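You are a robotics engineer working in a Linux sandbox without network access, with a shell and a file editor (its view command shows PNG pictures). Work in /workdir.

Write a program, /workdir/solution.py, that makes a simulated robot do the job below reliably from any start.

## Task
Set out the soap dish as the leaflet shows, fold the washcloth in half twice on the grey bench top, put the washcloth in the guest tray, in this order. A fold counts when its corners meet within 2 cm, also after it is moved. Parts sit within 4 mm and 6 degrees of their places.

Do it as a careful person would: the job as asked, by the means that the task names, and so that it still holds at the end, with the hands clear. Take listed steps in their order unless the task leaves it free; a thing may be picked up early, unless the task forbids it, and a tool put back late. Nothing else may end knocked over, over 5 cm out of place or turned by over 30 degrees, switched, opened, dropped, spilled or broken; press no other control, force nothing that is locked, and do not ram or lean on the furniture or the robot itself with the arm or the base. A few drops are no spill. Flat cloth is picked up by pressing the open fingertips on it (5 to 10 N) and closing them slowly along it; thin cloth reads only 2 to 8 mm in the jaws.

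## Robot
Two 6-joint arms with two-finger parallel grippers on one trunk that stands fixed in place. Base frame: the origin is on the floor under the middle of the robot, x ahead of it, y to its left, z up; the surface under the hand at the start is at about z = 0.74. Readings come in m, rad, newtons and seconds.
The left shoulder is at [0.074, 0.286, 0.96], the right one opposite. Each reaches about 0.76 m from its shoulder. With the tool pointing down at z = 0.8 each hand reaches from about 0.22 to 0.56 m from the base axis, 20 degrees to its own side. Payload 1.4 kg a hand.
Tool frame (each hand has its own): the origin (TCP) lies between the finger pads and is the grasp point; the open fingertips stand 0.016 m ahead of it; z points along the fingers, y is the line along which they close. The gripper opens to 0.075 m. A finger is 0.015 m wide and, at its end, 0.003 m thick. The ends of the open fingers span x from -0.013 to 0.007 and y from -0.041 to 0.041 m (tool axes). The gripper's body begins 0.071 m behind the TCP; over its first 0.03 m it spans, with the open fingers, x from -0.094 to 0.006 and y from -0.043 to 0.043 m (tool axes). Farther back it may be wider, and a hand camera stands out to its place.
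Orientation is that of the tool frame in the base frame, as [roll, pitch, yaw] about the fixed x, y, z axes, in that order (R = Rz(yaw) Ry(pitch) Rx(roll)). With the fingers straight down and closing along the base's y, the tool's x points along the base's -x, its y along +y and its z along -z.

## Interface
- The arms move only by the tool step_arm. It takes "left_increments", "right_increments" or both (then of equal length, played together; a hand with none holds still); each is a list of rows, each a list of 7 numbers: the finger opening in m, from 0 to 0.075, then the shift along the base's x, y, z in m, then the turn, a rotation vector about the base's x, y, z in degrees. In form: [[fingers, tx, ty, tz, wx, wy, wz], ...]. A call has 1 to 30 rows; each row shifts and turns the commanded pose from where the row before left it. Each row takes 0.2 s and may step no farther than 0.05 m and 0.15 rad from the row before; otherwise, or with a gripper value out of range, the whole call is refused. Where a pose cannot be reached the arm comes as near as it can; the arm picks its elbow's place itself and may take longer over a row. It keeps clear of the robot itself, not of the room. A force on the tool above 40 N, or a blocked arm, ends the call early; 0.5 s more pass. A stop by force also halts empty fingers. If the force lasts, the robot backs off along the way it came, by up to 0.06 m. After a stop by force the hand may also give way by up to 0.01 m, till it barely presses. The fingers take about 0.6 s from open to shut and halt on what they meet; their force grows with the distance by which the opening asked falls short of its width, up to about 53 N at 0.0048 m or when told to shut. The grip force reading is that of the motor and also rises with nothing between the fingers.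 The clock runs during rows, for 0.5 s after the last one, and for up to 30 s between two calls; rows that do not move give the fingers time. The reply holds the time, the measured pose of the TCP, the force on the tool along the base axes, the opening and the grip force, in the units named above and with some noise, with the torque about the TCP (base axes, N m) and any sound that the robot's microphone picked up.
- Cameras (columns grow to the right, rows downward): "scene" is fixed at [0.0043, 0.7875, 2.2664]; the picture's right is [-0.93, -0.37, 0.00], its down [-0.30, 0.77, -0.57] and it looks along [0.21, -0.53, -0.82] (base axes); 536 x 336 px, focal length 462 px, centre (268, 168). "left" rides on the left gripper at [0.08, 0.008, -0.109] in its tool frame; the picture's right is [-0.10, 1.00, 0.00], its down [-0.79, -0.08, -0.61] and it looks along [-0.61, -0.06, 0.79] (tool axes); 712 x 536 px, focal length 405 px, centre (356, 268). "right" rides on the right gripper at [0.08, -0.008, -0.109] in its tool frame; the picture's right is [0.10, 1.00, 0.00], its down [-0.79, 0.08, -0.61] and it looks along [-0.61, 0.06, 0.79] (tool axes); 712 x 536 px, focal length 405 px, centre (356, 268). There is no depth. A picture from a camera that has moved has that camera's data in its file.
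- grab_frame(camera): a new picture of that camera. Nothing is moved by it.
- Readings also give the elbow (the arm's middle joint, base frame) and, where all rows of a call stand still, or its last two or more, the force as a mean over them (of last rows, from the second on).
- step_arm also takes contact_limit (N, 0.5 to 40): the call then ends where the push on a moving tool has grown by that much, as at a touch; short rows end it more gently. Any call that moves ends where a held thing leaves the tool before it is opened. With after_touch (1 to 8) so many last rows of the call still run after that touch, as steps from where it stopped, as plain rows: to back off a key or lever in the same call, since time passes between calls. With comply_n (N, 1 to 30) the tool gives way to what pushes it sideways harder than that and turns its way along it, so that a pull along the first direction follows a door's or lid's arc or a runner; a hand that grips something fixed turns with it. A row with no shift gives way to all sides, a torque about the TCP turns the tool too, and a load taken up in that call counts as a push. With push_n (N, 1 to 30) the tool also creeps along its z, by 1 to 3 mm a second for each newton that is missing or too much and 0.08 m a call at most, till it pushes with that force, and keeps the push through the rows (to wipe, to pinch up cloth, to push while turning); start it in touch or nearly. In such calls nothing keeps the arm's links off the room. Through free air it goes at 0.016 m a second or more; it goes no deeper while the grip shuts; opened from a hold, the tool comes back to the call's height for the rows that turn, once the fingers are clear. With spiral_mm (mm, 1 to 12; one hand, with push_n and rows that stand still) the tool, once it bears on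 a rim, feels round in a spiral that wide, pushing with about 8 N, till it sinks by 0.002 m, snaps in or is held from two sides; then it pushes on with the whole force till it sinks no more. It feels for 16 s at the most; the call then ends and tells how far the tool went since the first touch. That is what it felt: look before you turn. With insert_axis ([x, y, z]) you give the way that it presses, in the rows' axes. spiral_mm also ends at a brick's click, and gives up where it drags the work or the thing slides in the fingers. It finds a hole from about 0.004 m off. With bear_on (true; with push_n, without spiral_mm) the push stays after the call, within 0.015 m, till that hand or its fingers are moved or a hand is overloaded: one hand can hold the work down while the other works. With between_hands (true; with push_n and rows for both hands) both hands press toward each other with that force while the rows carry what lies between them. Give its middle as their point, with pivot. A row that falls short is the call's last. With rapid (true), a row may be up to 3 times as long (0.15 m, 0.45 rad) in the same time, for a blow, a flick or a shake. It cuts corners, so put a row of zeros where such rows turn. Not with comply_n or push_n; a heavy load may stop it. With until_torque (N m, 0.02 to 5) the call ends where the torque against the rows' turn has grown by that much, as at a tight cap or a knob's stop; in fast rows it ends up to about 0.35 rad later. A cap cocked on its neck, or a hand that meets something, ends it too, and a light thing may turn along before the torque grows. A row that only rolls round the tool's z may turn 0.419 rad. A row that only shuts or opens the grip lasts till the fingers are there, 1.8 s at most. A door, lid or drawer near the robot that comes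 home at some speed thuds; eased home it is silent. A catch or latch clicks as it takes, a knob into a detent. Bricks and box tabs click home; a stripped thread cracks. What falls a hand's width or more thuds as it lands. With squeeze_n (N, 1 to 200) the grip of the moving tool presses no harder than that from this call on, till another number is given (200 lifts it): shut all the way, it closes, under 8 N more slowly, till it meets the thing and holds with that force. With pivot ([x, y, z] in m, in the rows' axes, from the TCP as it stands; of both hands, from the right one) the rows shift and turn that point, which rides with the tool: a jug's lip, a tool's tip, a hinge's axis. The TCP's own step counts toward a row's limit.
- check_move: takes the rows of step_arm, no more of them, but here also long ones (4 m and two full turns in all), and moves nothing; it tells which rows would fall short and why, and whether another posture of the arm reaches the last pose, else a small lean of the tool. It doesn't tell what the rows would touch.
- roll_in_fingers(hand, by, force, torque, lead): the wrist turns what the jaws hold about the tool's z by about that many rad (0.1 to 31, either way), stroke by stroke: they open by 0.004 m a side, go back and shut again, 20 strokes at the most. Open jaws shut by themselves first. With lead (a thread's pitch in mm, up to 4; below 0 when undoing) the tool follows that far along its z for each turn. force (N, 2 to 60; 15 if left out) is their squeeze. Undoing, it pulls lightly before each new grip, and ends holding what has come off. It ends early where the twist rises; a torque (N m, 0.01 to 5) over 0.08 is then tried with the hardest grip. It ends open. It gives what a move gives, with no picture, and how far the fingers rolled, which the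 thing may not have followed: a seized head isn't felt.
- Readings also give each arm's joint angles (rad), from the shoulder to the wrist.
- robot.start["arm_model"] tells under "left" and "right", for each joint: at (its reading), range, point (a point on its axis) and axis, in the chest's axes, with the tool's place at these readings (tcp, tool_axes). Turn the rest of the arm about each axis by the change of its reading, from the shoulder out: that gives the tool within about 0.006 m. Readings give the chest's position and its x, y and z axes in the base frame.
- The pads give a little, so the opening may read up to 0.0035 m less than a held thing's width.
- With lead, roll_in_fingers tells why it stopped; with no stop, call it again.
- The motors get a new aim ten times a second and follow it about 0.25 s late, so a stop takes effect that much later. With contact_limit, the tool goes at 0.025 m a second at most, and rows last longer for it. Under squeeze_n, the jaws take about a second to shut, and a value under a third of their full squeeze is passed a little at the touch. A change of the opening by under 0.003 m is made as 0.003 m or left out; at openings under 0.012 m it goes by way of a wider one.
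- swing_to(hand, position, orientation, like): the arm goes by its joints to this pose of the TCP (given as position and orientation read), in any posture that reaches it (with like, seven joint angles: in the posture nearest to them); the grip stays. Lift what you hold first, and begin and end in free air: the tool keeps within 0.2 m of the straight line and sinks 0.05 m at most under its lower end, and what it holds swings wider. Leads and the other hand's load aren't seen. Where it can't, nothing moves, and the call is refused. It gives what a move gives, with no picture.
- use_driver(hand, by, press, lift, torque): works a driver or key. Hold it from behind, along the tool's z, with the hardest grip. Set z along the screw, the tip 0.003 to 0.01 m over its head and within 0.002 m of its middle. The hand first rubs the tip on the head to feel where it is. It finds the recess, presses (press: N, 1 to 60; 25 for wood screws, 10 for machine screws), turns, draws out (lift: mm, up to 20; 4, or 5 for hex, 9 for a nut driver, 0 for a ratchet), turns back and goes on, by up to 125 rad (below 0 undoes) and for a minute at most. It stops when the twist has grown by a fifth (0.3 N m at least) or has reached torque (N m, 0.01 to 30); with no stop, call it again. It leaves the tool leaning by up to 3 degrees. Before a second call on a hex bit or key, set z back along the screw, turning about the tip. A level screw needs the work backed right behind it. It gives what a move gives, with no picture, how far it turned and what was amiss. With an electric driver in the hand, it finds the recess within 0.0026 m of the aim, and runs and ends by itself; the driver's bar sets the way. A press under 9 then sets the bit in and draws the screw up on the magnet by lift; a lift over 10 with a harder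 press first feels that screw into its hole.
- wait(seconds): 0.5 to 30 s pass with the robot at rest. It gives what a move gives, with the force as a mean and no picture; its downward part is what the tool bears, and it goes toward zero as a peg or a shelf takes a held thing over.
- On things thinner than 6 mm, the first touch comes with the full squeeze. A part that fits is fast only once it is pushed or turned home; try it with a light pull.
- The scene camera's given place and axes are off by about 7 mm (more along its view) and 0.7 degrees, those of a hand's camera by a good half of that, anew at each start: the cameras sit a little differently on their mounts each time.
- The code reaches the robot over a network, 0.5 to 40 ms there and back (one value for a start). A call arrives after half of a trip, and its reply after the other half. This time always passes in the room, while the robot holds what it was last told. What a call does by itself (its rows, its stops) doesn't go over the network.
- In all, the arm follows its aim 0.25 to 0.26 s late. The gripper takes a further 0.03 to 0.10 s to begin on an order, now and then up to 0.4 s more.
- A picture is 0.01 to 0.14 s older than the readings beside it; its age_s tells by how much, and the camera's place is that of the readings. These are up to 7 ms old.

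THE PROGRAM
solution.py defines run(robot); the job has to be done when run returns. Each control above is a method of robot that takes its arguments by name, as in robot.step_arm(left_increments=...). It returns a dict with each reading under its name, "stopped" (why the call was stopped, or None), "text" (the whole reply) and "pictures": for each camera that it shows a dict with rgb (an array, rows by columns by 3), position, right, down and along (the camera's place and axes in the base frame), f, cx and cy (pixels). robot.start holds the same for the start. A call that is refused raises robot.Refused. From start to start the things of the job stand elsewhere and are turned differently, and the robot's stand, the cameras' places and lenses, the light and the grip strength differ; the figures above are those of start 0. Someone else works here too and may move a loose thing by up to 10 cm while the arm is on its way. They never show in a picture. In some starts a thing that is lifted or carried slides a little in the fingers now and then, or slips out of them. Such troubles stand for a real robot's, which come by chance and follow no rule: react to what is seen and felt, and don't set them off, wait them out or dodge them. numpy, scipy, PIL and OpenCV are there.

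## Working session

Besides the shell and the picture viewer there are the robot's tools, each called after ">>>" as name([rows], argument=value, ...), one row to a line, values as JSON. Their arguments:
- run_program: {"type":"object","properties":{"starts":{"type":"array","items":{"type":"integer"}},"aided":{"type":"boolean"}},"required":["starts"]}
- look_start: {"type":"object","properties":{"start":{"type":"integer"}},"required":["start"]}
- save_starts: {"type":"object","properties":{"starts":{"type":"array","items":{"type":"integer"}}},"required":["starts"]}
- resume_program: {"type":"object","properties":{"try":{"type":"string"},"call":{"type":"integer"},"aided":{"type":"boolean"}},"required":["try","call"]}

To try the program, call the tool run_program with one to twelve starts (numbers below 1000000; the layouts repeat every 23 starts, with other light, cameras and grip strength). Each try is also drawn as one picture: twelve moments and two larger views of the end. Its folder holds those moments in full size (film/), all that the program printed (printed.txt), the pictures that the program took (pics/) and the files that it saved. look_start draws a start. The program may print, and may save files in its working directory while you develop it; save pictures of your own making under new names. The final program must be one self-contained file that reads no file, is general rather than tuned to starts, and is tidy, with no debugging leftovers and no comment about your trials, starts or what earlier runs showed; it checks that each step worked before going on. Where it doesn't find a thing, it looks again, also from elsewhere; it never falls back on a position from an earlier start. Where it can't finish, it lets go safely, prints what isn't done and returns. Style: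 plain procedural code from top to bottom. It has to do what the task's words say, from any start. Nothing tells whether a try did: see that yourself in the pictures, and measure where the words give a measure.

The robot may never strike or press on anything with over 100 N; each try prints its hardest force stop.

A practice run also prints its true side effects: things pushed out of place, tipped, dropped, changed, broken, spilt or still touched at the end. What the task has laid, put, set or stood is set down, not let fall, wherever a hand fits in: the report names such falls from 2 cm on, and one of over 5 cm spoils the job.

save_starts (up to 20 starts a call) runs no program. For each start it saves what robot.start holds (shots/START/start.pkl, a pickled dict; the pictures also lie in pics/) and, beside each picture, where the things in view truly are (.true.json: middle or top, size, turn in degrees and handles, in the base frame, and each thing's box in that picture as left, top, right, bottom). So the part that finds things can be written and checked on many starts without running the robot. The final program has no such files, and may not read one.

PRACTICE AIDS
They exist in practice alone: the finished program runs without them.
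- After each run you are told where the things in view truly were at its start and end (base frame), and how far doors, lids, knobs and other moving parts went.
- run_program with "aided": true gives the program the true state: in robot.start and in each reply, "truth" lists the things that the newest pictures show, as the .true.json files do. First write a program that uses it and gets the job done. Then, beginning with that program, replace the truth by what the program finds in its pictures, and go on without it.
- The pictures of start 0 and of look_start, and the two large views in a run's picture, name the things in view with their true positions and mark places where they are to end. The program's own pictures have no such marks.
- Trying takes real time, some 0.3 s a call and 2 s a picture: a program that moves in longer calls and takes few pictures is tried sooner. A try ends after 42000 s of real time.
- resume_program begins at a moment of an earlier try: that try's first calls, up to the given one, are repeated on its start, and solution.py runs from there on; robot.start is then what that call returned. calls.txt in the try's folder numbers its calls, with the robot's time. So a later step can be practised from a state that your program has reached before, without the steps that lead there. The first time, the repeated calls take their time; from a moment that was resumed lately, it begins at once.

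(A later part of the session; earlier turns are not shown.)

```bash
cd /workdir; sed -n 420,644p src/50_cloth.py; cat src/60_job.py; cat dev/cl.sh dev/pl.sh
```

```text
    length = SIDE / 2 - TRY["opening1"] / 2 + 0.003
    glide([shifted(poses, (length + 0.025) * UP)])
    half = np.linalg.norm(poses["left"][0] - poses["right"][0]) / 2 + 0.001
    middle = fold_place(SIDE / 2)
    ends = {hand: tipped((middle + side * half * Y, tool_axes(-side * np.pi / 2, 12 * DEG)), X, 30 * DEG)
            for hand, side in zip(HANDS, (1, -1))}
    return drape(ends, -X, path_onto_bench(length, 0.006))


def slide(hand, grip, frame, goal, thickness):
    """Presses the open fingertips on the cloth and slides it, so that frame comes to goal."""
    ARM[hand]["grip"] = 0.07
    travel(hand, raised(grip, 0.05), 0.84)
    poise({hand: raised(grip, thickness + 0.007)})
    move({hand: raised(grip, thickness - 0.002)}, 0.005, touching=True)
    press([hand], 3)
    held = compose(inverse(frame), raised(grip, hand_pose(hand)[0][2] - grip[0][2]))
    beyond = goal[0] + 0.007 * unit(goal[0] - frame[0]), goal[1]
    count = 2 + int(apart(frame, beyond, 0.1) / 0.008)
    poses = [compose(between(frame, beyond, (i + 1) / count), held) for i in range(count)]
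    dbg("slide room", joints_for(hand, poses)[1].min())
    follow({hand: [lifted_joints(hand, pose) for pose in poses]}, push=3)
    back_off(hand, 0.06)


def over_the_edge(box):
    """Slides the strip till its left end stands out over the bench's edge, and gives its box there."""
    for _ in range(5):
        view = close_view("left", box)
        box = box_in(view, box, 0.006)
        if not box:
            return None
        (middle, axes), end, edge = box["pose"], box["corners"][[2, 3]].mean(0), BENCH["left"]
        if end[1] > edge - 0.03:
            edge = bench_edge([view], 1, edge - 0.025, edge + 0.025, (BENCH["front"] + 0.02, 0.55))
        dbg("overhang", end[1] - edge, edge)
        if 0.016 < end[1] - edge < 0.036 and abs(yaw_of(axes)) < 6 * DEG:
            return box
        goal = flat_pose(fold_place(SIDE / 2)[0] + 0.052, edge + 0.026 - box["size"][1] / 2, BENCH_Z, 0)
        slide("left", (end - 0.065 * axes[:, 1], axes @ tool_axes(-np.pi / 2, 5 * DEG)), box["pose"], goal, 0.006)
        box = box | {"pose": goal}
    return None


def fold_second(box):
    """Takes both layers of the strip's end where it stands out over the edge, and lays it on the other end."""
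    box = over_the_edge(box)
    if not box:
        return False
    corners, way = box["corners"], -box["pose"][1][:, 1]
    start, end = (corners[far] + 0.035 * unit(corners[near] - corners[far]) for far, near in ((2, 3), (1, 0)))
    upright, radius = tool_axes(yaw_of(box["pose"][1]), 10 * DEG), SIDE / 2 - 0.018
    grip = tipped((start + 0.018 * way + 0.005 * UP, upright), way, TRY["tilt"] * DEG)
    ARM["left"]["grip"] = 0.07
    travel("left", (grip[0] - 0.05 * way + 0.01 * UP, grip[1]), 0.84)
    poise({"left": grip})
    shut_slowly(["left"])
    ARM["left"]["grip"] = 0.0
    dbg("end gripped", look("left") and "", cloth_log("gripped"))
    if ARM["left"]["width"] < 0.003:
        release(["left"])
        return False
    arc = [(-0.97, 0.25, -45), (-0.5, 0.72, -15), (0, 0.85, 10), (0.5, 0.68, 30), (0.85, 0.38, 45)]
    stops = [((start + end) / 2 + radius * (along * way + height * UP), tilt) for along, height, tilt in arc]
    stops.append((end - (0.018 - TRY["over"]) * way + 0.018 * UP, 50))
    glide([{"left": tipped((point, upright), -way, tilt * DEG)} for point, tilt in stops], 0.013)
    dbg("end down", look("left") and "", cloth_log("down"))
    held = ARM["left"]["width"] > 0.003
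    release(["left"], 0.016)
    return held


def fold_again(outline, folds):
    """Makes the next fold of a cloth that has so many, anew if the fingers miss it. Gives its outline after that."""
    for _ in range(3):
        (fold_first, fold_second)[folds](box_of(outline))
        outline = find_cloth(folds + 1)
        if not outline or not lies_folded(box_of(outline), folds, 1.5):
            break
    return outline


def fold_twice():
    """Gives the box of the neatly folded cloth, or None. After a fold that comes out askew it begins anew."""
    outline, tried = find_cloth(), []
    for slack in TRY["slack"] * np.array([1.0, 1.0, 1.15, 1.3, 1.5]):
        outline, flat = lay_flat(outline, tried)
        checkpoint("flat")
        outline = flat and fold_again(outline, 0)
        if not outline:
            break
        tried = [(*box_of(outline)["corners"][[3, 0]], 12)]   # the ends of the fold are no corners of the cloth
        checkpoint("half")
        if lies_folded(box_of(outline), 1, slack):
            outline = fold_again(outline, 1)
            checkpoint("quarter")
            if outline and lies_folded(box_of(outline), 2, slack):
                return box_of(outline)
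    return None


# ------------------------------------------------------------------ bringing the cloth to the tray

def way_in():
    """The middle of the tray's compartment, and the easiest way into it over one of its outer walls."""
    well, axes = compose(THINGS["tray"], flat_pose(0, WELL_Y, TRAY_FLOOR, 0))
    best = bearing("right", well) - 115 * DEG if TRY["fly"] else -75 * DEG
    yaw = max(yaw_of(axes) + np.array([0, 90, 180]) * DEG, key=lambda yaw: np.cos(yaw - best))
    return well, heading(yaw + (0 if TRY["fly"] else np.clip(wrap(best - yaw), -12 * DEG, 12 * DEG)))


def turn_to_tray(box):
    """Slides the folded cloth to a place beside the tray, so that its near side comes to face the tray."""
    well, way = way_in()
    y = work_place(SIDE / 2)[1]
    x = np.clip(well[0] + (y - well[1]) * way[0] / min(way[1], -0.3), max(BENCH["front"] + 0.1, 0.34), 0.53)
    back = np.array([x, y, 0]) - well + 0.13 * way
    goal = flat_pose(x, y, BENCH_Z, np.arctan2(back[1], back[0]))
    if TRY["fly"]:
        goal = flat_pose(work_place(SIDE / 2)[0], y, BENCH_Z, 75 * DEG)
    if apart(box["pose"], goal) < 0.025:
        return box
    box = box_in(close_view("left", box), box, EDGE_LEVEL[2])
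    if box:
        grip = compose(box["pose"], (np.zeros(3), tool_axes(-80 * DEG, 12 * DEG)))
        slide("left", grip, box["pose"], goal, 0.012)
        dbg("turned", cloth_log("turned"))
    return box and box | {"pose": goal}


def take_folded(box):
    """Pinches all layers at the middle of the side that the first fold made."""
    box = box_in(close_view("right", box), box, 0.012)
    if not box:
        return False
    inwards, (tilt, inset, opening) = box["pose"][1][:, 0], TRY["take"]
    point = box["corners"][[0, 3]].mean(0) + inset * inwards + opening / 2 * np.sin(tilt * DEG) * UP
    pose = tipped((point, tool_axes(yaw_of(box["pose"][1]) - np.pi / 2)), inwards, tilt * DEG)
    ARM["right"]["grip"] = opening
    travel("right", (point - 0.05 * pose[1][:, 2] + 0.02 * UP, pose[1]), 0.84)
    dbg("carry at", ps(pose), still_look("right") and "")
    if not pinch({"right": pose}, 0.002, 1.5):
        release(["right"])
        return False
    dbg("pinched", cloth_log("pinched"), look("right") and "")
    return True


def tow_into_tray():
    """Lifts the held side and draws the cloth over the tray's wall, so that its layers stay on each other."""
    well, way = way_in()
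    start, axes = hand_pose("right")
    behind, stops = unit(axes[:, 2] * [1, 1, 0]), []

    def held_at(point, behind, tilt):
        return {"right": tipped((point, tool_axes(np.arctan2(-behind[0], behind[1]))), behind, tilt * DEG)}

    if TRY["fly"]:
        glide([held_at(start + 0.05 * UP, behind, 50), held_at(start + 0.03 * behind + 0.16 * UP, behind, TRY["fly"])], 0.014)
        glide([held_at(well - 0.115 * way + 0.165 * UP, -way, TRY["fly"])], 0.016, rest=3)
        dbg("at wall", cloth_log("wall"), look("right") and "")
        path = ((-0.1, 0.115, TRY["fly"]), (-0.045, 0.085, 45), (0.012, 0.045, TRY["end"]), (0.06, 0.018, TRY["end"]))
        stops = [held_at(well + along * way + up * UP, -way, tilt) for along, up, tilt in path]
        glide(stops, 0.011)
    else:
        height = TRY["tow"]
        marks = [start, start + (BENCH_Z + height - 0.01 - start[2]) * UP + 0.015 * unit(well - 0.13 * way - start)]
        marks += [well + along * way + up * UP for along, up in ((-0.13, height - 0.008), (-0.05, 0.055), (0.012, 0.036), (0.06, 0.018))]
        for a, b in zip(marks, marks[1:]):
            count = 1 + int(np.linalg.norm(b - a) / 0.011)
            for point in np.linspace(a, b, count + 1)[1:]:
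                behind = unit(0.08 * behind - (b - a) * [1, 1, 0] / count)
                stops.append(held_at(point, behind, np.interp(np.linalg.norm(point - marks[-1]), (0.02, 0.12, 0.2), (TRY["end"], 38, 42))))
        glide(stops, 0.03)
    dbg("in", pinch_log(stops[-1]), cloth_log("in"), look("right") and "")
    release(["right"], 0.02)


def cloth_at_tray():
    """The cloth's outline, if it lies in the tray's compartment or half over its wall."""
    well, ARM["right"]["grip"] = way_in()[0], 0.0
    views = [go_look("right", well, 0.28, swing, -15 * DEG, above=16 * DEG) for swing in (-0.4, 0.4)]
    found = measure(views[0], "tray", THINGS["tray"], 0.12)
    note_tray(found["pose"] if found else THINGS["tray"])
    well = way_in()[0]
    outline = cloth_outline([view for view in views if view], well, TRAY_FLOOR + EDGE_LEVEL[2], 0.17)
    dbg("BOX tray", bx(outline and box_of(outline)), "well", well, outline and overhang(outline), cloth_log("tray"))
    return outline if outline and np.linalg.norm(outline["middle"] - well) < 0.11 else None


def overhang(outline):
    """How far the cloth stands out of the tray's compartment."""
    return abs((outline["points"] - way_in()[0][:2]) @ THINGS["tray"][1][:2, :2]).max() - WELL / 2


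def draw_in(outline):
    """Slides cloth that lies partly on the tray's wall to the middle of the compartment."""
    well = way_in()[0]
    shift = (well - outline["middle"]) * [1, 1, 0]
    point = well - shift + 0.045 * unit(shift)
    yaw = bearing("right", point)
    grip = pinch_pose("right", point, yaw + wrap(np.arctan2(shift[1], shift[0]) - yaw, np.pi), 5 * DEG)
    if grip:
        slide("right", grip, (point, LEVEL), (point + shift, LEVEL), 0.012)


def put_in_tray(box):
    """Brings the folded cloth into the tray. Gives its outline there, or None if it lost its shape on the way."""
    for _ in range(4):
        box = turn_to_tray(box) or box
        find_tray_with("right")
        if take_folded(box):
            tow_into_tray()
            outline = cloth_at_tray()
            for _ in range(2):
                if outline and overhang(outline) > 0.003:
                    draw_in(outline)
                    outline = cloth_at_tray()
            if outline:
                return outline
        outline = find_cloth(2)
        box = outline and box_of(outline, yaw_of(box["pose"][1]))
        if not box or not lies_folded(box, 2, 1.5):
            break
    return None


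# ------------------------------------------------------------------ the job

def see_to_cloth():
    """Folds the cloth and lays it in the tray; if it gets there untidy, takes it out and begins anew.
    Tells what is left undone, or None."""
    for last in (False, False, True):
        box = fold_twice()
        if not box:
            return "the washcloth isn't folded, nor in the tray"
        outline = put_in_tray(box)
        checkpoint("stowed")
        if outline and overhang(outline) < 0.006 and lies_folded(box_of(outline), 2, 1.3 * TRY["slack"]):
            return None
        if outline and not last:
            shake_out(outline)
    return "the washcloth doesn't lie neatly folded in the tray"


def do_job():
    """Takes the steps in their order. Tells what is left undone, or None."""
    if not survey():
        return "the tray or a part of the soap dish wasn't found, so nothing is set out or folded"
    checkpoint("survey")
    for name in PARTS:
        if not set_out(name):
            return f"the {name} isn't in its place, and the washcloth isn't folded, nor in the tray"
        checkpoint(name)
    checkpoint("parts")
    return see_to_cloth()


def clear_hands():
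    """Sets down whatever a hand still holds, and takes both hands away."""
    for hand in HANDS:
        if ARM[hand]["grip"] == 0 and ARM[hand]["width"] > 0.002:
            position, axes = hand_pose(hand)
            move({hand: (np.r_[position[:2], BENCH_Z + 0.008], axes)}, 0.01, touching=True, contact_limit=10)
            let_go(hand)
    for hand in HANDS:
        park(hand)


def run(robot):
    set_up(robot)
    try:
        undone = do_job()
    except robot.Refused as refusal:
        undone = f"the job was broken off, because a call was refused ({refusal})"
    clear_hands()
    print(f"Not done: {undone}." if undone else "The soap dish is set out, and the folded washcloth lies in the tray.")
#!/bin/bash
# cl.sh run [width]: compact cloth log
awk '/CHECKPOINT parts/{f=1} f' /workdir/runs/$1/dbg.txt | sed -E "s/np.float64//g; s/array//g; s/.*STOP.*(left|right) hand out of reach.*the arm would meet the (other arm|robot's body).*/GUARD \1 \2/; s/; the commanded.*//; s/ +/ /g; s/\[ /[/g; s/([0-9]\.[0-9]{3})[0-9]+/\1/g; s/'place'://g; s/'inwards'://g; s/'cost'://g; s/\(hand_pose.*//" | uniq -c | sed -E 's/^ +1 //' | cut -c1-${2:-200}
#!/bin/bash
# pl.sh run from to [width]: compact parts log
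awk -v a=$2 -v b=$3 '{n=substr($1,2)+0; if (n>=a && n<=b) print}' /workdir/runs/$1/dbg.txt | grep -vE "candidate|edge " | sed -E 's/np.float64//g; s/array//g; s/; the commanded.*//; s/approached as far as the arm can//; s/([0-9]\.[0-9])[0-9]*( |\])/\1\2/g; s/ +/ /g; s/\[ /[/g' | cut -c1-${4:-130}
```

```bash
cd /workdir; ls runs/031_start23; grep -h -E "WALL" runs/031_start{23,34}/dbg.txt | cut -c1-100; cat dev/hooks.py
```

```text
calls.txt
dbg.txt
film
film.png
force.txt
pics
printed.txt
solution.py
state_dish.pkl
state_flat.pkl
state_half.pkl
state_parts.pkl
state_quarter.pkl
state_rest.pkl
state_soap.pkl
state_stowed.pkl
state_survey.pkl
views.pkl
[85] WALL 7 sim 170.4000
[165] WALL 12 sim 296.0000
[230] WALL 17 sim 363.6000
[352] WALL 24 sim 528.8000
[353] WALL 24 sim 529.5000
[617] WALL 81 sim 1076.8000
[652] WALL 87 sim 1144.8000
[692] WALL 93 sim 1232.6000
[745] WALL 102 sim 1331.8000
[87] WALL 6 sim 167.1000
[137] WALL 9 sim 225.6000
[204] WALL 13 sim 297.3000
[279] WALL 18 sim 397.3000
[280] WALL 18 sim 398.1000
[734] WALL 109 sim 1326.0000
# ---------------- dev hooks (never in the final file)
import pickle, os, time, json, traceback
np.set_printoptions(precision=4, suppress=True, linewidth=220)
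_LOG = open('dbg.txt', 'w')
_FLOG = open('force.txt', 'w')
_T0 = time.process_time()
def dbg(*a):
    n = ROBOT['link'].n if ROBOT else 0
    print(f'[{n}]', *[(f'{x:.4f}' if isinstance(x, (float, np.floating)) else x) for x in a], file=_LOG, flush=True)
def ps(p): return f'({p[0][0]:.4f} {p[0][1]:.4f} {p[0][2]:.4f} | {yaw_of(p[1])/DEG:.1f})'
class Proxy:
    def __init__(s, robot, n=0):
        s.r = robot; s.start = robot.start; s.Refused = robot.Refused; s.n = n; s.truth = {}; s.note(robot.start)
    def note(s, r):
        for t in r.get('truth') or []:
            s.truth[t['name'] + ('' if 'centre' in t else ' top')] = t
    def __getattr__(s, name):
        f = getattr(s.r, name)
        def g(**k):
            r = f(**k); s.n += 1; s.note(r)
            if name != 'grab_frame' and 'left_contact_force' in r:
                print(s.n, round(r['time_s'], 1), *[(h[0], np.round(r[h + '_contact_force']).tolist(), np.round(np.array(r[h + '_joint angles'])[JOINTS], 2).tolist(), r[h + '_grip_width']) for h in HANDS if h + '_increments' in k], file=_FLOG, flush=True)
            if r.get('stopped') or 'out of reach' in r.get('text', ''):
                dbg('STOP', r.get('stopped'), [l[:300] for l in r['text'].split('\n') if not l.startswith(('left_', 'right_', 'chest', 'time_s', 'stopped'))])
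            for line in r.get('text', '').split('\n'):
                if 'heard' in line.lower() or 'sound' in line.lower() or 'thud' in line.lower(): dbg('SOUND', line[:200])
            return r
        return g
_NAMES = {'tray': 'guest tray', 'dish': 'soap dish', 'rest': 'slatted soap rest', 'soap': 'soap bar'}
def true_pose(n):
    t = ROBOT['link'].truth.get(_NAMES[n])
    return t and flat_pose(*t['centre'][:2], t['foot_top_z'][0], t['yaw'] * DEG)
def true_lie(n):
    p, t = true_pose(n), true_pose('tray')
    if not p or not t: return ''
    tr = ROBOT['link'].truth[_NAMES[n]]; o = compose(inverse(seat_of(n, t)), p)
    return f"TRUE {(o[0] * 1000).round(1)} yaw {wrap(yaw_of(o[1]), np.pi) / DEG:.1f} tilt {tr['tilt']}"
def true_cloth():
    t = ROBOT['link'].truth.get('washcloth')
    return t and np.array(t['own_corners'])
_VIEWS = []
_look = look
def look(camera):
    v = _look(camera); L = ROBOT['link']
    _VIEWS.append({'n': L.n, 'camera': camera, 'q': v.get('q'), 'width': v.get('width'), 'f': v['f'], 'centre': v['centre'], 'pose': v['pose'],
                   'truth': dict(L.truth), 'error': {h: ARM[h]['error'] for h in HANDS}, 'mount': {h: ARM[h]['camera'] for h in HANDS},
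                   'qs': {h: ARM[h]['q'] for h in HANDS}, 'widths': {h: ARM[h]['width'] for h in HANDS},
                   'things': dict(THINGS), 'bench': dict(BENCH)})
    v['n'] = L.n
    pickle.dump((ARM, _VIEWS), open('views.pkl', 'wb'))
    return v
def checkpoint(name):
    L = ROBOT['link']
    set_grip('left', ARM['left']['grip'], 1)
    pickle.dump((ARM, THINGS, MARKS, SIGHTS, BENCH, L.n, L.truth), open(f'state_{name}.pkl', 'wb'))
    dbg('CHECKPOINT', name, 'call', L.n, 'cpu', time.process_time() - _T0)
def restore(robot, path):
    a, t, m, s, b, n, truth = pickle.load(open(path, 'rb'))
    ARM.update(a); THINGS.update(t); MARKS.update(m); SIGHTS.extend(s); BENCH.update(b)
    ROBOT['link'] = Proxy(robot, n); ROBOT['link'].truth = truth | ROBOT['link'].truth
    for h in HANDS: ARM[h]['range'][2, 0] = 0.55; ARM[h].setdefault('bias', np.zeros(6))
    take_reading(robot.start)
def resume_state(robot, pattern):
    import glob
    best = None
    for path in glob.glob('/workdir/runs/' + pattern):
        a = pickle.load(open(path, 'rb'))[0]; ARM.update(a)
        d = sum(np.linalg.norm(chain(h, a[h]['q'])[0][0] - np.array(robot.start[h + '_position'])) for h in HANDS)
        if best is None or d < best[0]: best = d, path
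    restore(robot, best[1]); dbg('restored', best)
    return int(best[1].split('_start')[1].split('/')[0])
def start_number(): return int(os.getcwd().split('_start')[-1])
def cloth_log(tag, cam='scene'):
    t = ROBOT['link'].truth.get('washcloth')
    if not t: return ''
    look(cam); t = ROBOT['link'].truth.get('washcloth')
    c = np.array(t['own_corners']); c[:, 2] -= BENCH_Z
    d = lambda i, j: int(round(np.linalg.norm(c[i] - c[j]) * 1000))
    dbg('CLOTH', tag, (c * 1000).round().astype(int).tolist(), 'd03', d(0, 3), 'd12', d(1, 2), 'd01', d(0, 1), 'd23', d(2, 3), 'd02', d(0, 2), 'd13', d(1, 3), 'open', t['lies_open'], 'top', round(t['top_z'] - BENCH_Z, 3),
        'w', [ARM[h]['width'] for h in HANDS], 't', ROBOT['reply']['time_s'])
    return ''
def pinch_log(poses):
    out = ''
    for h, p in poses.items():
        n = hand_pose(h); d = n[0] - p[0]; close = unit(p[1][:, 1] * [1, 1, 0])
        out += f"{h[0]}: along {d @ close * 1000:.1f} across {d @ np.cross(close, UP) * 1000:.1f} z {d[2] * 1000:.1f} tilt {(np.arcsin(n[1][2, 1]) - np.arcsin(p[1][2, 1])) / DEG:.2f} yaw {turn_of(n[1] @ p[1].T)[2] / DEG:.1f} w {ARM[h]['width'] * 1000:.1f} | "
    return out
def bx(b): return b and f"{ps(b['pose'])} size {(b['size']*1000).round()} stray {b['stray']*1000:.0f} gaps {(b['gaps']*1000).round()} corners {(b['corners'][:, :2]*1000).round().astype(int).tolist()}"
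_run = globals().get('run')
def run(robot):
    _run(Proxy(robot))
```

```bash
cd /workdir; dev/cl.sh 031_start23 190 | head -120
```

```text
[353] CHECKPOINT parts call 353 cpu 46.780
[353] WALL 24 sim 529.500
[353] VARIANT {'opening1': 0.045, 'tilt': 55, 'over': 0.008, 'slack': 1.25, 'tow': 0.07, 'take': (60, 0.023, 0.075), 'fly': 30, 'end': 40}
[363] CLOTH look 0 [[441, 12, 3], [488, -87, 3], [267, 5, 6], [412, 153, 4]] d03 144 d12 239 d01 110 d23 207 d02 174 d13 252 open 0.430 top 0.054 w [0.0, 0.0] t 550.300
[363] BOX 0 (0.415 0.031 0.740 | -25.6) size [213. 163.] stray 33 gaps [15. 18. 38. 9.] corners [[266, 21], [507, -110], [509, 65], [381, 149]] 0.443 
[363] corners [([0.277, 0.004], 25, 0.1), ([0.497, -0.095], 123, 6.1), ([0.42, 0.152], -115, 0.3)]
[363] pairs [(-11.0, [0.42, 0.152], [0.277, 0.004], -1), (-5.3, [0.42, 0.152], [0.497, -0.095], 1), (-4.8, [0.277, 0.004], [0.497, -0.095], -1)]
[368] corner left 0.275 { ([0.420, 0.151, 0.74 ]),  (-2.005),  (0.259)} ('(0.411 0.131 0.740 | 65.1)', (-45.0))
[369] over l: along -0.7 across -0.3 z 9.1 tilt -0.24 yaw 0.1 w 29.9 | 
[371] pressed l: along -0.7 across -0.4 z 4.2 tilt -0.12 yaw 0.2 w 29.9 | 
[372] closed l: along -0.7 across -0.6 z 4.1 tilt -0.12 yaw 0.2 w 0.0 | 
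[373] STOP stopped in row 5 (left hand): the held thing left the tool
[377] corner left 0.227 { ([0.421, 0.155, 0.74 ]),  (-2.000),  (0.073)} ('(0.411 0.135 0.740 | 65.4)', (-45.0))
[380] over l: along 0.4 across 0.1 z 10.3 tilt 0.13 yaw -0.0 w 29.9 | 
[382] pressed l: along 0.5 across -0.4 z 4.7 tilt 0.24 yaw 0.0 w 29.9 | 
[383] closed l: along 0.0 across -0.6 z 4.3 tilt 0.03 yaw -0.0 w 3.7 | 
[384] STOP stopped in row 5 (left hand): the held thing left the tool
[388] corner left 0.293 { ([0.420, 0.160, 0.74 ]),  (-1.964),  (0.143)} ('(0.412 0.140 0.740 | 67.4)', (-45.0))
[391] over l: along -0.8 across 0.6 z 9.7 tilt -0.17 yaw 0.3 w 29.9 | 
[393] pressed l: along 0.4 across 0.5 z 4.4 tilt 0.21 yaw 0.1 w 29.9 | 
[394] closed l: along -2.6 across 0.4 z 4.1 tilt -0.46 yaw 0.1 w 5.1 | 
[395] STOP stopped in row 5 (left hand): the held thing left the tool
[407] CLOTH look 0 [[442, 13, 3], [488, -87, 3], [267, 5, 6], [408, 166, 4]] d03 157 d12 239 d01 110 d23 214 d02 175 d13 265 open 0.440 top 0.055 w [0.0, 0.0] t 630.900
[407] BOX 0 (0.417 0.034 0.740 | -26.0) size [212. 169.] stray 34 gaps [13. 18. 39. 8.] corners [[268, 21], [507, -111], [510, 69], [385, 157]] 0.452 
[407] corners [([0.277, 0.005], 24, 0.1), ([0.499, -0.094], 128, 6.1), ([0.417, 0.165], -112, 0.1)]
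[407] pairs [(-6.0, [0.417, 0.165], [0.499, -0.094], 1), (-4.9, [0.277, 0.005], [0.499, -0.094], -1), (-0.6, [0.417, 0.165], [0.382, -0.037], -1)]
[411] corner left 0.152 { ([0.416, 0.163, 0.74 ]),  (-1.924),  (0.128)} ('(0.406 0.142 0.740 | 89.8)', (-90.0))
[413] over l: along 0.5 across 1.0 z 9.4 tilt 0.26 yaw -0.1 w 29.9 | 
[415] pressed l: along 0.3 across 0.7 z 4.3 tilt 0.37 yaw 0.0 w 29.9 | 
[416] closed l: along -1.4 across 0.6 z 4.0 tilt -0.03 yaw -0.1 w 6.5 | 
[419] CLOTH aside [[443, 14, 3], [487, -87, 3], [267, 5, 6], [422, 164, 11]] d03 152 d12 238 d01 110 d23 222 d02 176 d13 259 open 0.450 top 0.055 w [0.002, 0.0] t 658.200
[419] aside 
[423] corner right 1.629 { ([0.497, -0.084 , 0.74 ]),  (2.429),  (0.895)} ('(0.477 -0.070 0.740 | -60.8)', (90.0))
[426] over r: along -0.6 across -0.4 z 11.0 tilt -0.09 yaw -0.0 w 30.3 | 
[429] pressed r: along -0.2 across -0.2 z 5.7 tilt -0.20 yaw -0.2 w 30.3 | 
[430] closed r: along 1.8 across -0.1 z 4.9 tilt 0.30 yaw -0.3 w 7.1 | 
[433] stretch 0.112 [-0.001 0.110 0.000]
[434] stretch 0.118 [0.000 0.118 -0.001]
[435] stretch 0.124 [0.000 0.124 -0.001]
[436] stretch 0.130 [0.000 0.129 0.002]
[437] stretch 0.136 [0.000 0.136 0.000]
[438] stretch 0.142 [-0. 0.142 0.000]
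[439] stretch 0.148 [-0.000 0.147 0.000]
[440] stretch 0.154 [0.000 0.153 -0.000]
[441] stretch 0.160 [0.001 0.16 -0.000]
[442] stretch 0.166 [0. 0.165 0.001]
[446] CLOTH hanging [[215, 42, 121], [239, -154, 282], [200, 23, 115], [237, 226, 279]] d03 244 d12 246 d01 255 d23 264 d02 25 d13 380 open 0.160 top 0.300 w [0.002, 0.004] t 706.000
[446] hanging ['(0.236 0.204 1.032 | 88.5)', '(0.234 -0.127 1.030 | -90.4)']
[449] CLOTH draped [[362, 38, 3], [529, -144, 20], [350, 19, 13], [533, 221, 3]] d03 250 d12 242 d01 248 d23 273 d02 25 d13 365 open 0.480 top 0.024 w [0.002, 0.004] t 713.400
[449] draped l: along 2.4 across 1.5 z 2.1 tilt -0.09 yaw 0.1 w 2.4 | r: along -1.3 across 2.2 z 4.7 tilt 0.07 yaw -0.3 w 4.4 | 
[462] CLOTH look 0 [[362, 38, 3], [536, -142, 44], [349, 19, 13], [536, 220, 8]] d03 252 d12 249 d01 254 d23 275 d02 25 d13 364 open 0.490 top 0.046 w [0.0, 0.0] t 743.900
[462] BOX 0 (0.475 0.025 0.740 | 12.5) size [177. 236.] stray 41 gaps [48. 6. 12. 4.] corners [[399, -75], [561, -109], [553, 229], [388, 59]] 0.528 
[462] corners [([0.586, -0.141], 145, 0.8), ([0.552, 0.217], -108, 0.8), ([0.367, 0.02], 9, 1.4)]
[462] pairs [(-11.4, [0.552, 0.217], [0.367, 0.02], -1), (-2.8, [0.552, 0.217], [0.454, -0.061], -1), (-2.3, [0.552, 0.217], [0.433, -0.042], -1)]
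[467] corner left 1.173 { ([0.544, 0.214, 0.74 ]),  (-1.817),  (0.733)} ('(0.539 0.193 0.740 | 75.9)', (-45.0))
[469] over l: along -0.9 across -0.3 z 9.8 tilt -0.17 yaw 0.0 w 29.9 | 
[472] pressed l: along -1.0 across 0.3 z 5.1 tilt 0.03 yaw 0.6 w 29.9 | 
[473] closed l: along 5.8 across 0.3 z 5.4 tilt 1.44 yaw 0.6 w 4.1 | 
[476] CLOTH aside [[354, 30, 3], [600, -69, 22], [349, 12, 13], [431, 263, 3]] d03 245 d12 264 d01 266 d23 264 d02 21 d13 373 open 0.490 top 0.034 w [0.002, 0.0] t 775.300
[476] aside 
[479] corner right 0.839 { ([0.366, 0.012 , 0.74 ]),  (0.540),  (0.351)} ('(0.385 0.023 0.740 | -149.0)', (45.0))
[485] over r: along 0.5 across 2.7 z 10.3 tilt 0.21 yaw -0.0 w 29.9 | 
[488] pressed r: along 0.6 across 2.7 z 6.6 tilt 0.10 yaw -0.1 w 29.9 | 
[489] closed r: along 7.3 across 3.3 z 6.3 tilt 1.70 yaw -0.0 w 5.1 | 
[492] stretch 0.112 [-0.000 0.112 0.001 ]
[493] stretch 0.118 [0.000 0.118 -0.001]
[494] stretch 0.124 [0.000 0.121 -0.000]
[495] stretch 0.130 [0.000 0.124 0.000]
[499] CLOTH hanging [[575, 193, 64], [554, -84, 46], [542, -95, 273], [563, 159, 261]] d03 200 d12 228 d01 278 d23 255 d02 357 d13 325 open 0.110 top 0.299 w [0.002, 0.004] t 818.900
[499] hanging ['(0.578 0.163 1.031 | 129.0)', '(0.574 -0.085 1.027 | -128.4)']
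[502] CLOTH draped [[522, 187, 3], [530, -92, 3], [258, -95, 17], [302, 164, 3]] d03 221 d12 272 d01 279 d23 263 d02 387 d13 343 open 0.930 top 0.023 w [0.002, 0.004] t 827.100
[502] draped l: along -1.3 across 4.6 z 2.2 tilt -0.77 yaw -0.2 w 2.0 | r: along 0.6 across 8.4 z 7.1 tilt 0.94 yaw 0.1 w 4.1 | 
[515] CLOTH look 0 [[523, 187, 3], [531, -92, 3], [260, -98, 14], [302, 165, 3]] d03 222 d12 271 d01 279 d23 267 d02 388 d13 344 open 0.960 top 0.025 w [0.0, 0.0] t 856.200
[515] BOX 0 (0.406 0.041 0.740 | 1.3) size [264. 272.] stray 11 gaps [7. 5. 7. 3.] corners [[264, -96], [545, -93], [532, 193], [286, 163]] 0.972 
[515] corners [([0.271, -0.098], 46, 0.4), ([0.541, -0.091], 136, 0.4), ([0.53, 0.186], -132, 0.1), ([0.288, 0.173], -41, 0.0)]
[515] pairs [(-12.6, [0.288, 0.173], [0.271, -0.098], -1), (-12.2, [0.53, 0.186], [0.541, -0.091], 1), (-3.4, [0.288, 0.173], [0.412, -0.094], -1)]
[519] corner left 0.806 { ([0.290, 0.168, 0.74 ]),  (-0.613),  (0.602)} ('(0.308 0.156 0.740 | 144.9)', (-45.0))
[523] over l: along 0.6 across 1.5 z 10.7 tilt 0.11 yaw 0.1 w 29.9 | 
[525] pressed l: along 0.3 across 0.7 z 5.1 tilt 0.11 yaw 0.0 w 29.9 | 
[526] closed l: along -3.7 across 0.9 z 4.7 tilt -1.47 yaw -0.2 w 6.8 | 
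[529] CLOTH aside [[499, 195, 3], [531, -83, 3], [260, -96, 14], [297, 166, 7]] d03 204 d12 272 d01 280 d23 265 d02 377 d13 342 open 0.910 top 0.029 w [0.003, 0.0] t 886.100
[529] aside 
[532] corner right 0.489 { ([0.276, -0.091, 0.74 ]),  (0.807),  (0.001)} ('(0.291 -0.075 0.740 | -133.7)', (45.0))
[536] over r: along -0.2 across 1.9 z 10.2 tilt -0.19 yaw 0.1 w 29.9 | 
[538] pressed r: along -0.8 across -0.0 z 4.9 tilt -0.36 yaw 0.0 w 29.9 | 
[539] closed r: along 1.9 across 0.9 z 4.6 tilt -0.01 yaw 0.1 w 5.1 | 
[542] stretch 0.112 [-0.000 0.112 -0.000]
[543] stretch 0.118 [0.000 0.114 0.000]
[547] CLOTH hanging [[582, 170, 67], [595, -106, 72], [538, -94, 277], [571, 166, 258]] d03 191 d12 213 d01 276 d23 263 d02 340 d13 330 open 0.120 top 0.304 w [0.003, 0.004] t 924.500
[547] hanging ['(0.580 0.154 1.032 | 129.2)', '(0.577 -0.076 1.027 | -128.5)']
[550] CLOTH draped [[496, 189, 3], [517, -89, 3], [251, -94, 22], [294, 169, 6]] d03 203 d12 267 d01 279 d23 267 d02 375 d13 341 open 0.840 top 0.030 w [0.003, 0.004] t 932.500
[550] draped l: along -0.7 across 1.7 z 3.1 tilt -0.21 yaw -0.4 w 3.1 | r: along 0.0 across 4.6 z 4.3 tilt 0.18 yaw 0.0 w 4.8 | 
[563] CLOTH look 0 [[496, 189, 3], [518, -89, 3], [250, -97, 12], [293, 169, 4]] d03 204 d12 268 d01 279 d23 270 d02 377 d13 342 open 0.880 top 0.025 w [0.0, 0.0] t 961.800
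[563] BOX 0 (0.397 0.040 0.740 | 4.1) size [246. 268.] stray 17 gaps [2. 8. 9. 1.] corners [[273, -94], [534, -93], [505, 197], [276, 152]] 0.900 
[563] corners [([0.261, -0.097], 43, 2.2), ([0.528, -0.088], 137, 0.5), ([0.503, 0.188], -128, 0.2), ([0.274, 0.168], -44, 0.0)]
[563] pairs [(-11.9, [0.503, 0.188], [0.528, -0.088], 1), (-7.1, [0.274, 0.168], [0.261, -0.097], -1), (-3.3, [0.274, 0.168], [0.407, -0.094], -1)]
[567] corner left 0.075 { ([0.504, 0.187, 0.74 ]),  (-2.247),  (0.055)} ('(0.487 0.170 0.740 | 71.3)', (-90.0))
[572] over l: along 0.3 across -0.3 z 9.9 tilt 0.08 yaw 0.3 w 29.9 | 
[575] pressed l: along -1.6 across -0.4 z 4.6 tilt -0.04 yaw 0.1 w 29.9 | 
[576] closed l: along 0.8 across -0.3 z 4.6 tilt 0.58 yaw 0.1 w 4.8 | 
[579] CLOTH aside [[492, 183, 9], [523, -82, 3], [252, -98, 11], [301, 170, 5]] d03 191 d12 272 d01 267 d23 273 d02 370 d13 336 open 0.870 top 0.024 w [0.004, 0.0] t 994.500
[579] aside 
[583] corner right 1.107 { ([0.531, -0.078, 0.74 ]),  (2.418),  (0.411)} ('(0.512 -0.065 0.740 | -61.4)', (90.0))
[588] over r: along -1.4 across 0.6 z 11.4 tilt -0.24 yaw -0.1 w 29.9 | 
[590] pressed r: along -1.8 across -0.6 z 5.0 tilt -0.45 yaw 0.1 w 29.9 | 
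[591] closed r: along -1.7 across -1.1 z 4.8 tilt -0.53 yaw 0.3 w 5.1 | 
[594] stretch 0.112 [-0.000 0.112 0.000]
[595] stretch 0.118 [0.000 0.115 -0.000]
[596] stretch 0.124 [-0.001 0.118 -0.000]
[600] CLOTH hanging [[226, 184, 284], [228, -93, 291], [193, -76, 67], [218, 188, 52]] d03 232 d12 227 d01 277 d23 266 d02 340 d13 369 open 0.160 top 0.296 w [0.004, 0.002] t 1036.800
[600] hanging ['(0.231 0.160 1.030 | 89.8)', '(0.233 -0.077 1.031 | -90.0)']
[603] CLOTH draped [[527, 178, 5], [528, -95, 13], [272, -104, 6], [272, 175, 3]] d03 255 d12 256 d01 273 d23 279 d02 380 d13 372 open 0.940 top 0.017 w [0.004, 0.002] t 1044.200
[603] draped l: along -1.8 across 4.8 z 0.2 tilt -0.80 yaw -0.2 w 4.4 | r: along 0.9 across 4.7 z 0.5 tilt 0.17 yaw 0.3 w 2.0 | 
[616] CLOTH look 0 [[539, 177, 5], [543, -97, 7], [272, -104, 7], [272, 175, 3]] d03 267 d12 271 d01 274 d23 279 d02 388 d13 384 open 0.980 top 0.012 w [0.0, 0.0] t 1075.800
[616] BOX 0 (0.412 0.036 0.740 | 0.6) size [271. 274.] stray 5 gaps [4. 1. 3. 4.] corners [[278, -104], [551, -98], [544, 171], [276, 175]] 1.001 
[617] CHECKPOINT flat call 617 cpu 57.628
[617] WALL 81 sim 1076.800
[620] box near (0.410 0.033 0.740 | -0.5) size [273. 278.] stray 4 gaps [70. 61. 1. 3.] corners [[270, -108], [544, -102], [550, 171], [277, 174]]
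[623] box near (0.413 0.040 0.740 | 0.7) size [277. 281.] stray 4 gaps [2. 2. 63. 70.] corners [[278, -103], [555, -98], [548, 178], [271, 183]]
[623] fold 1 at ['(0.418 0.152 0.740 | 89.5)', '(0.418 -0.080 0.740 | -89.3)']
```

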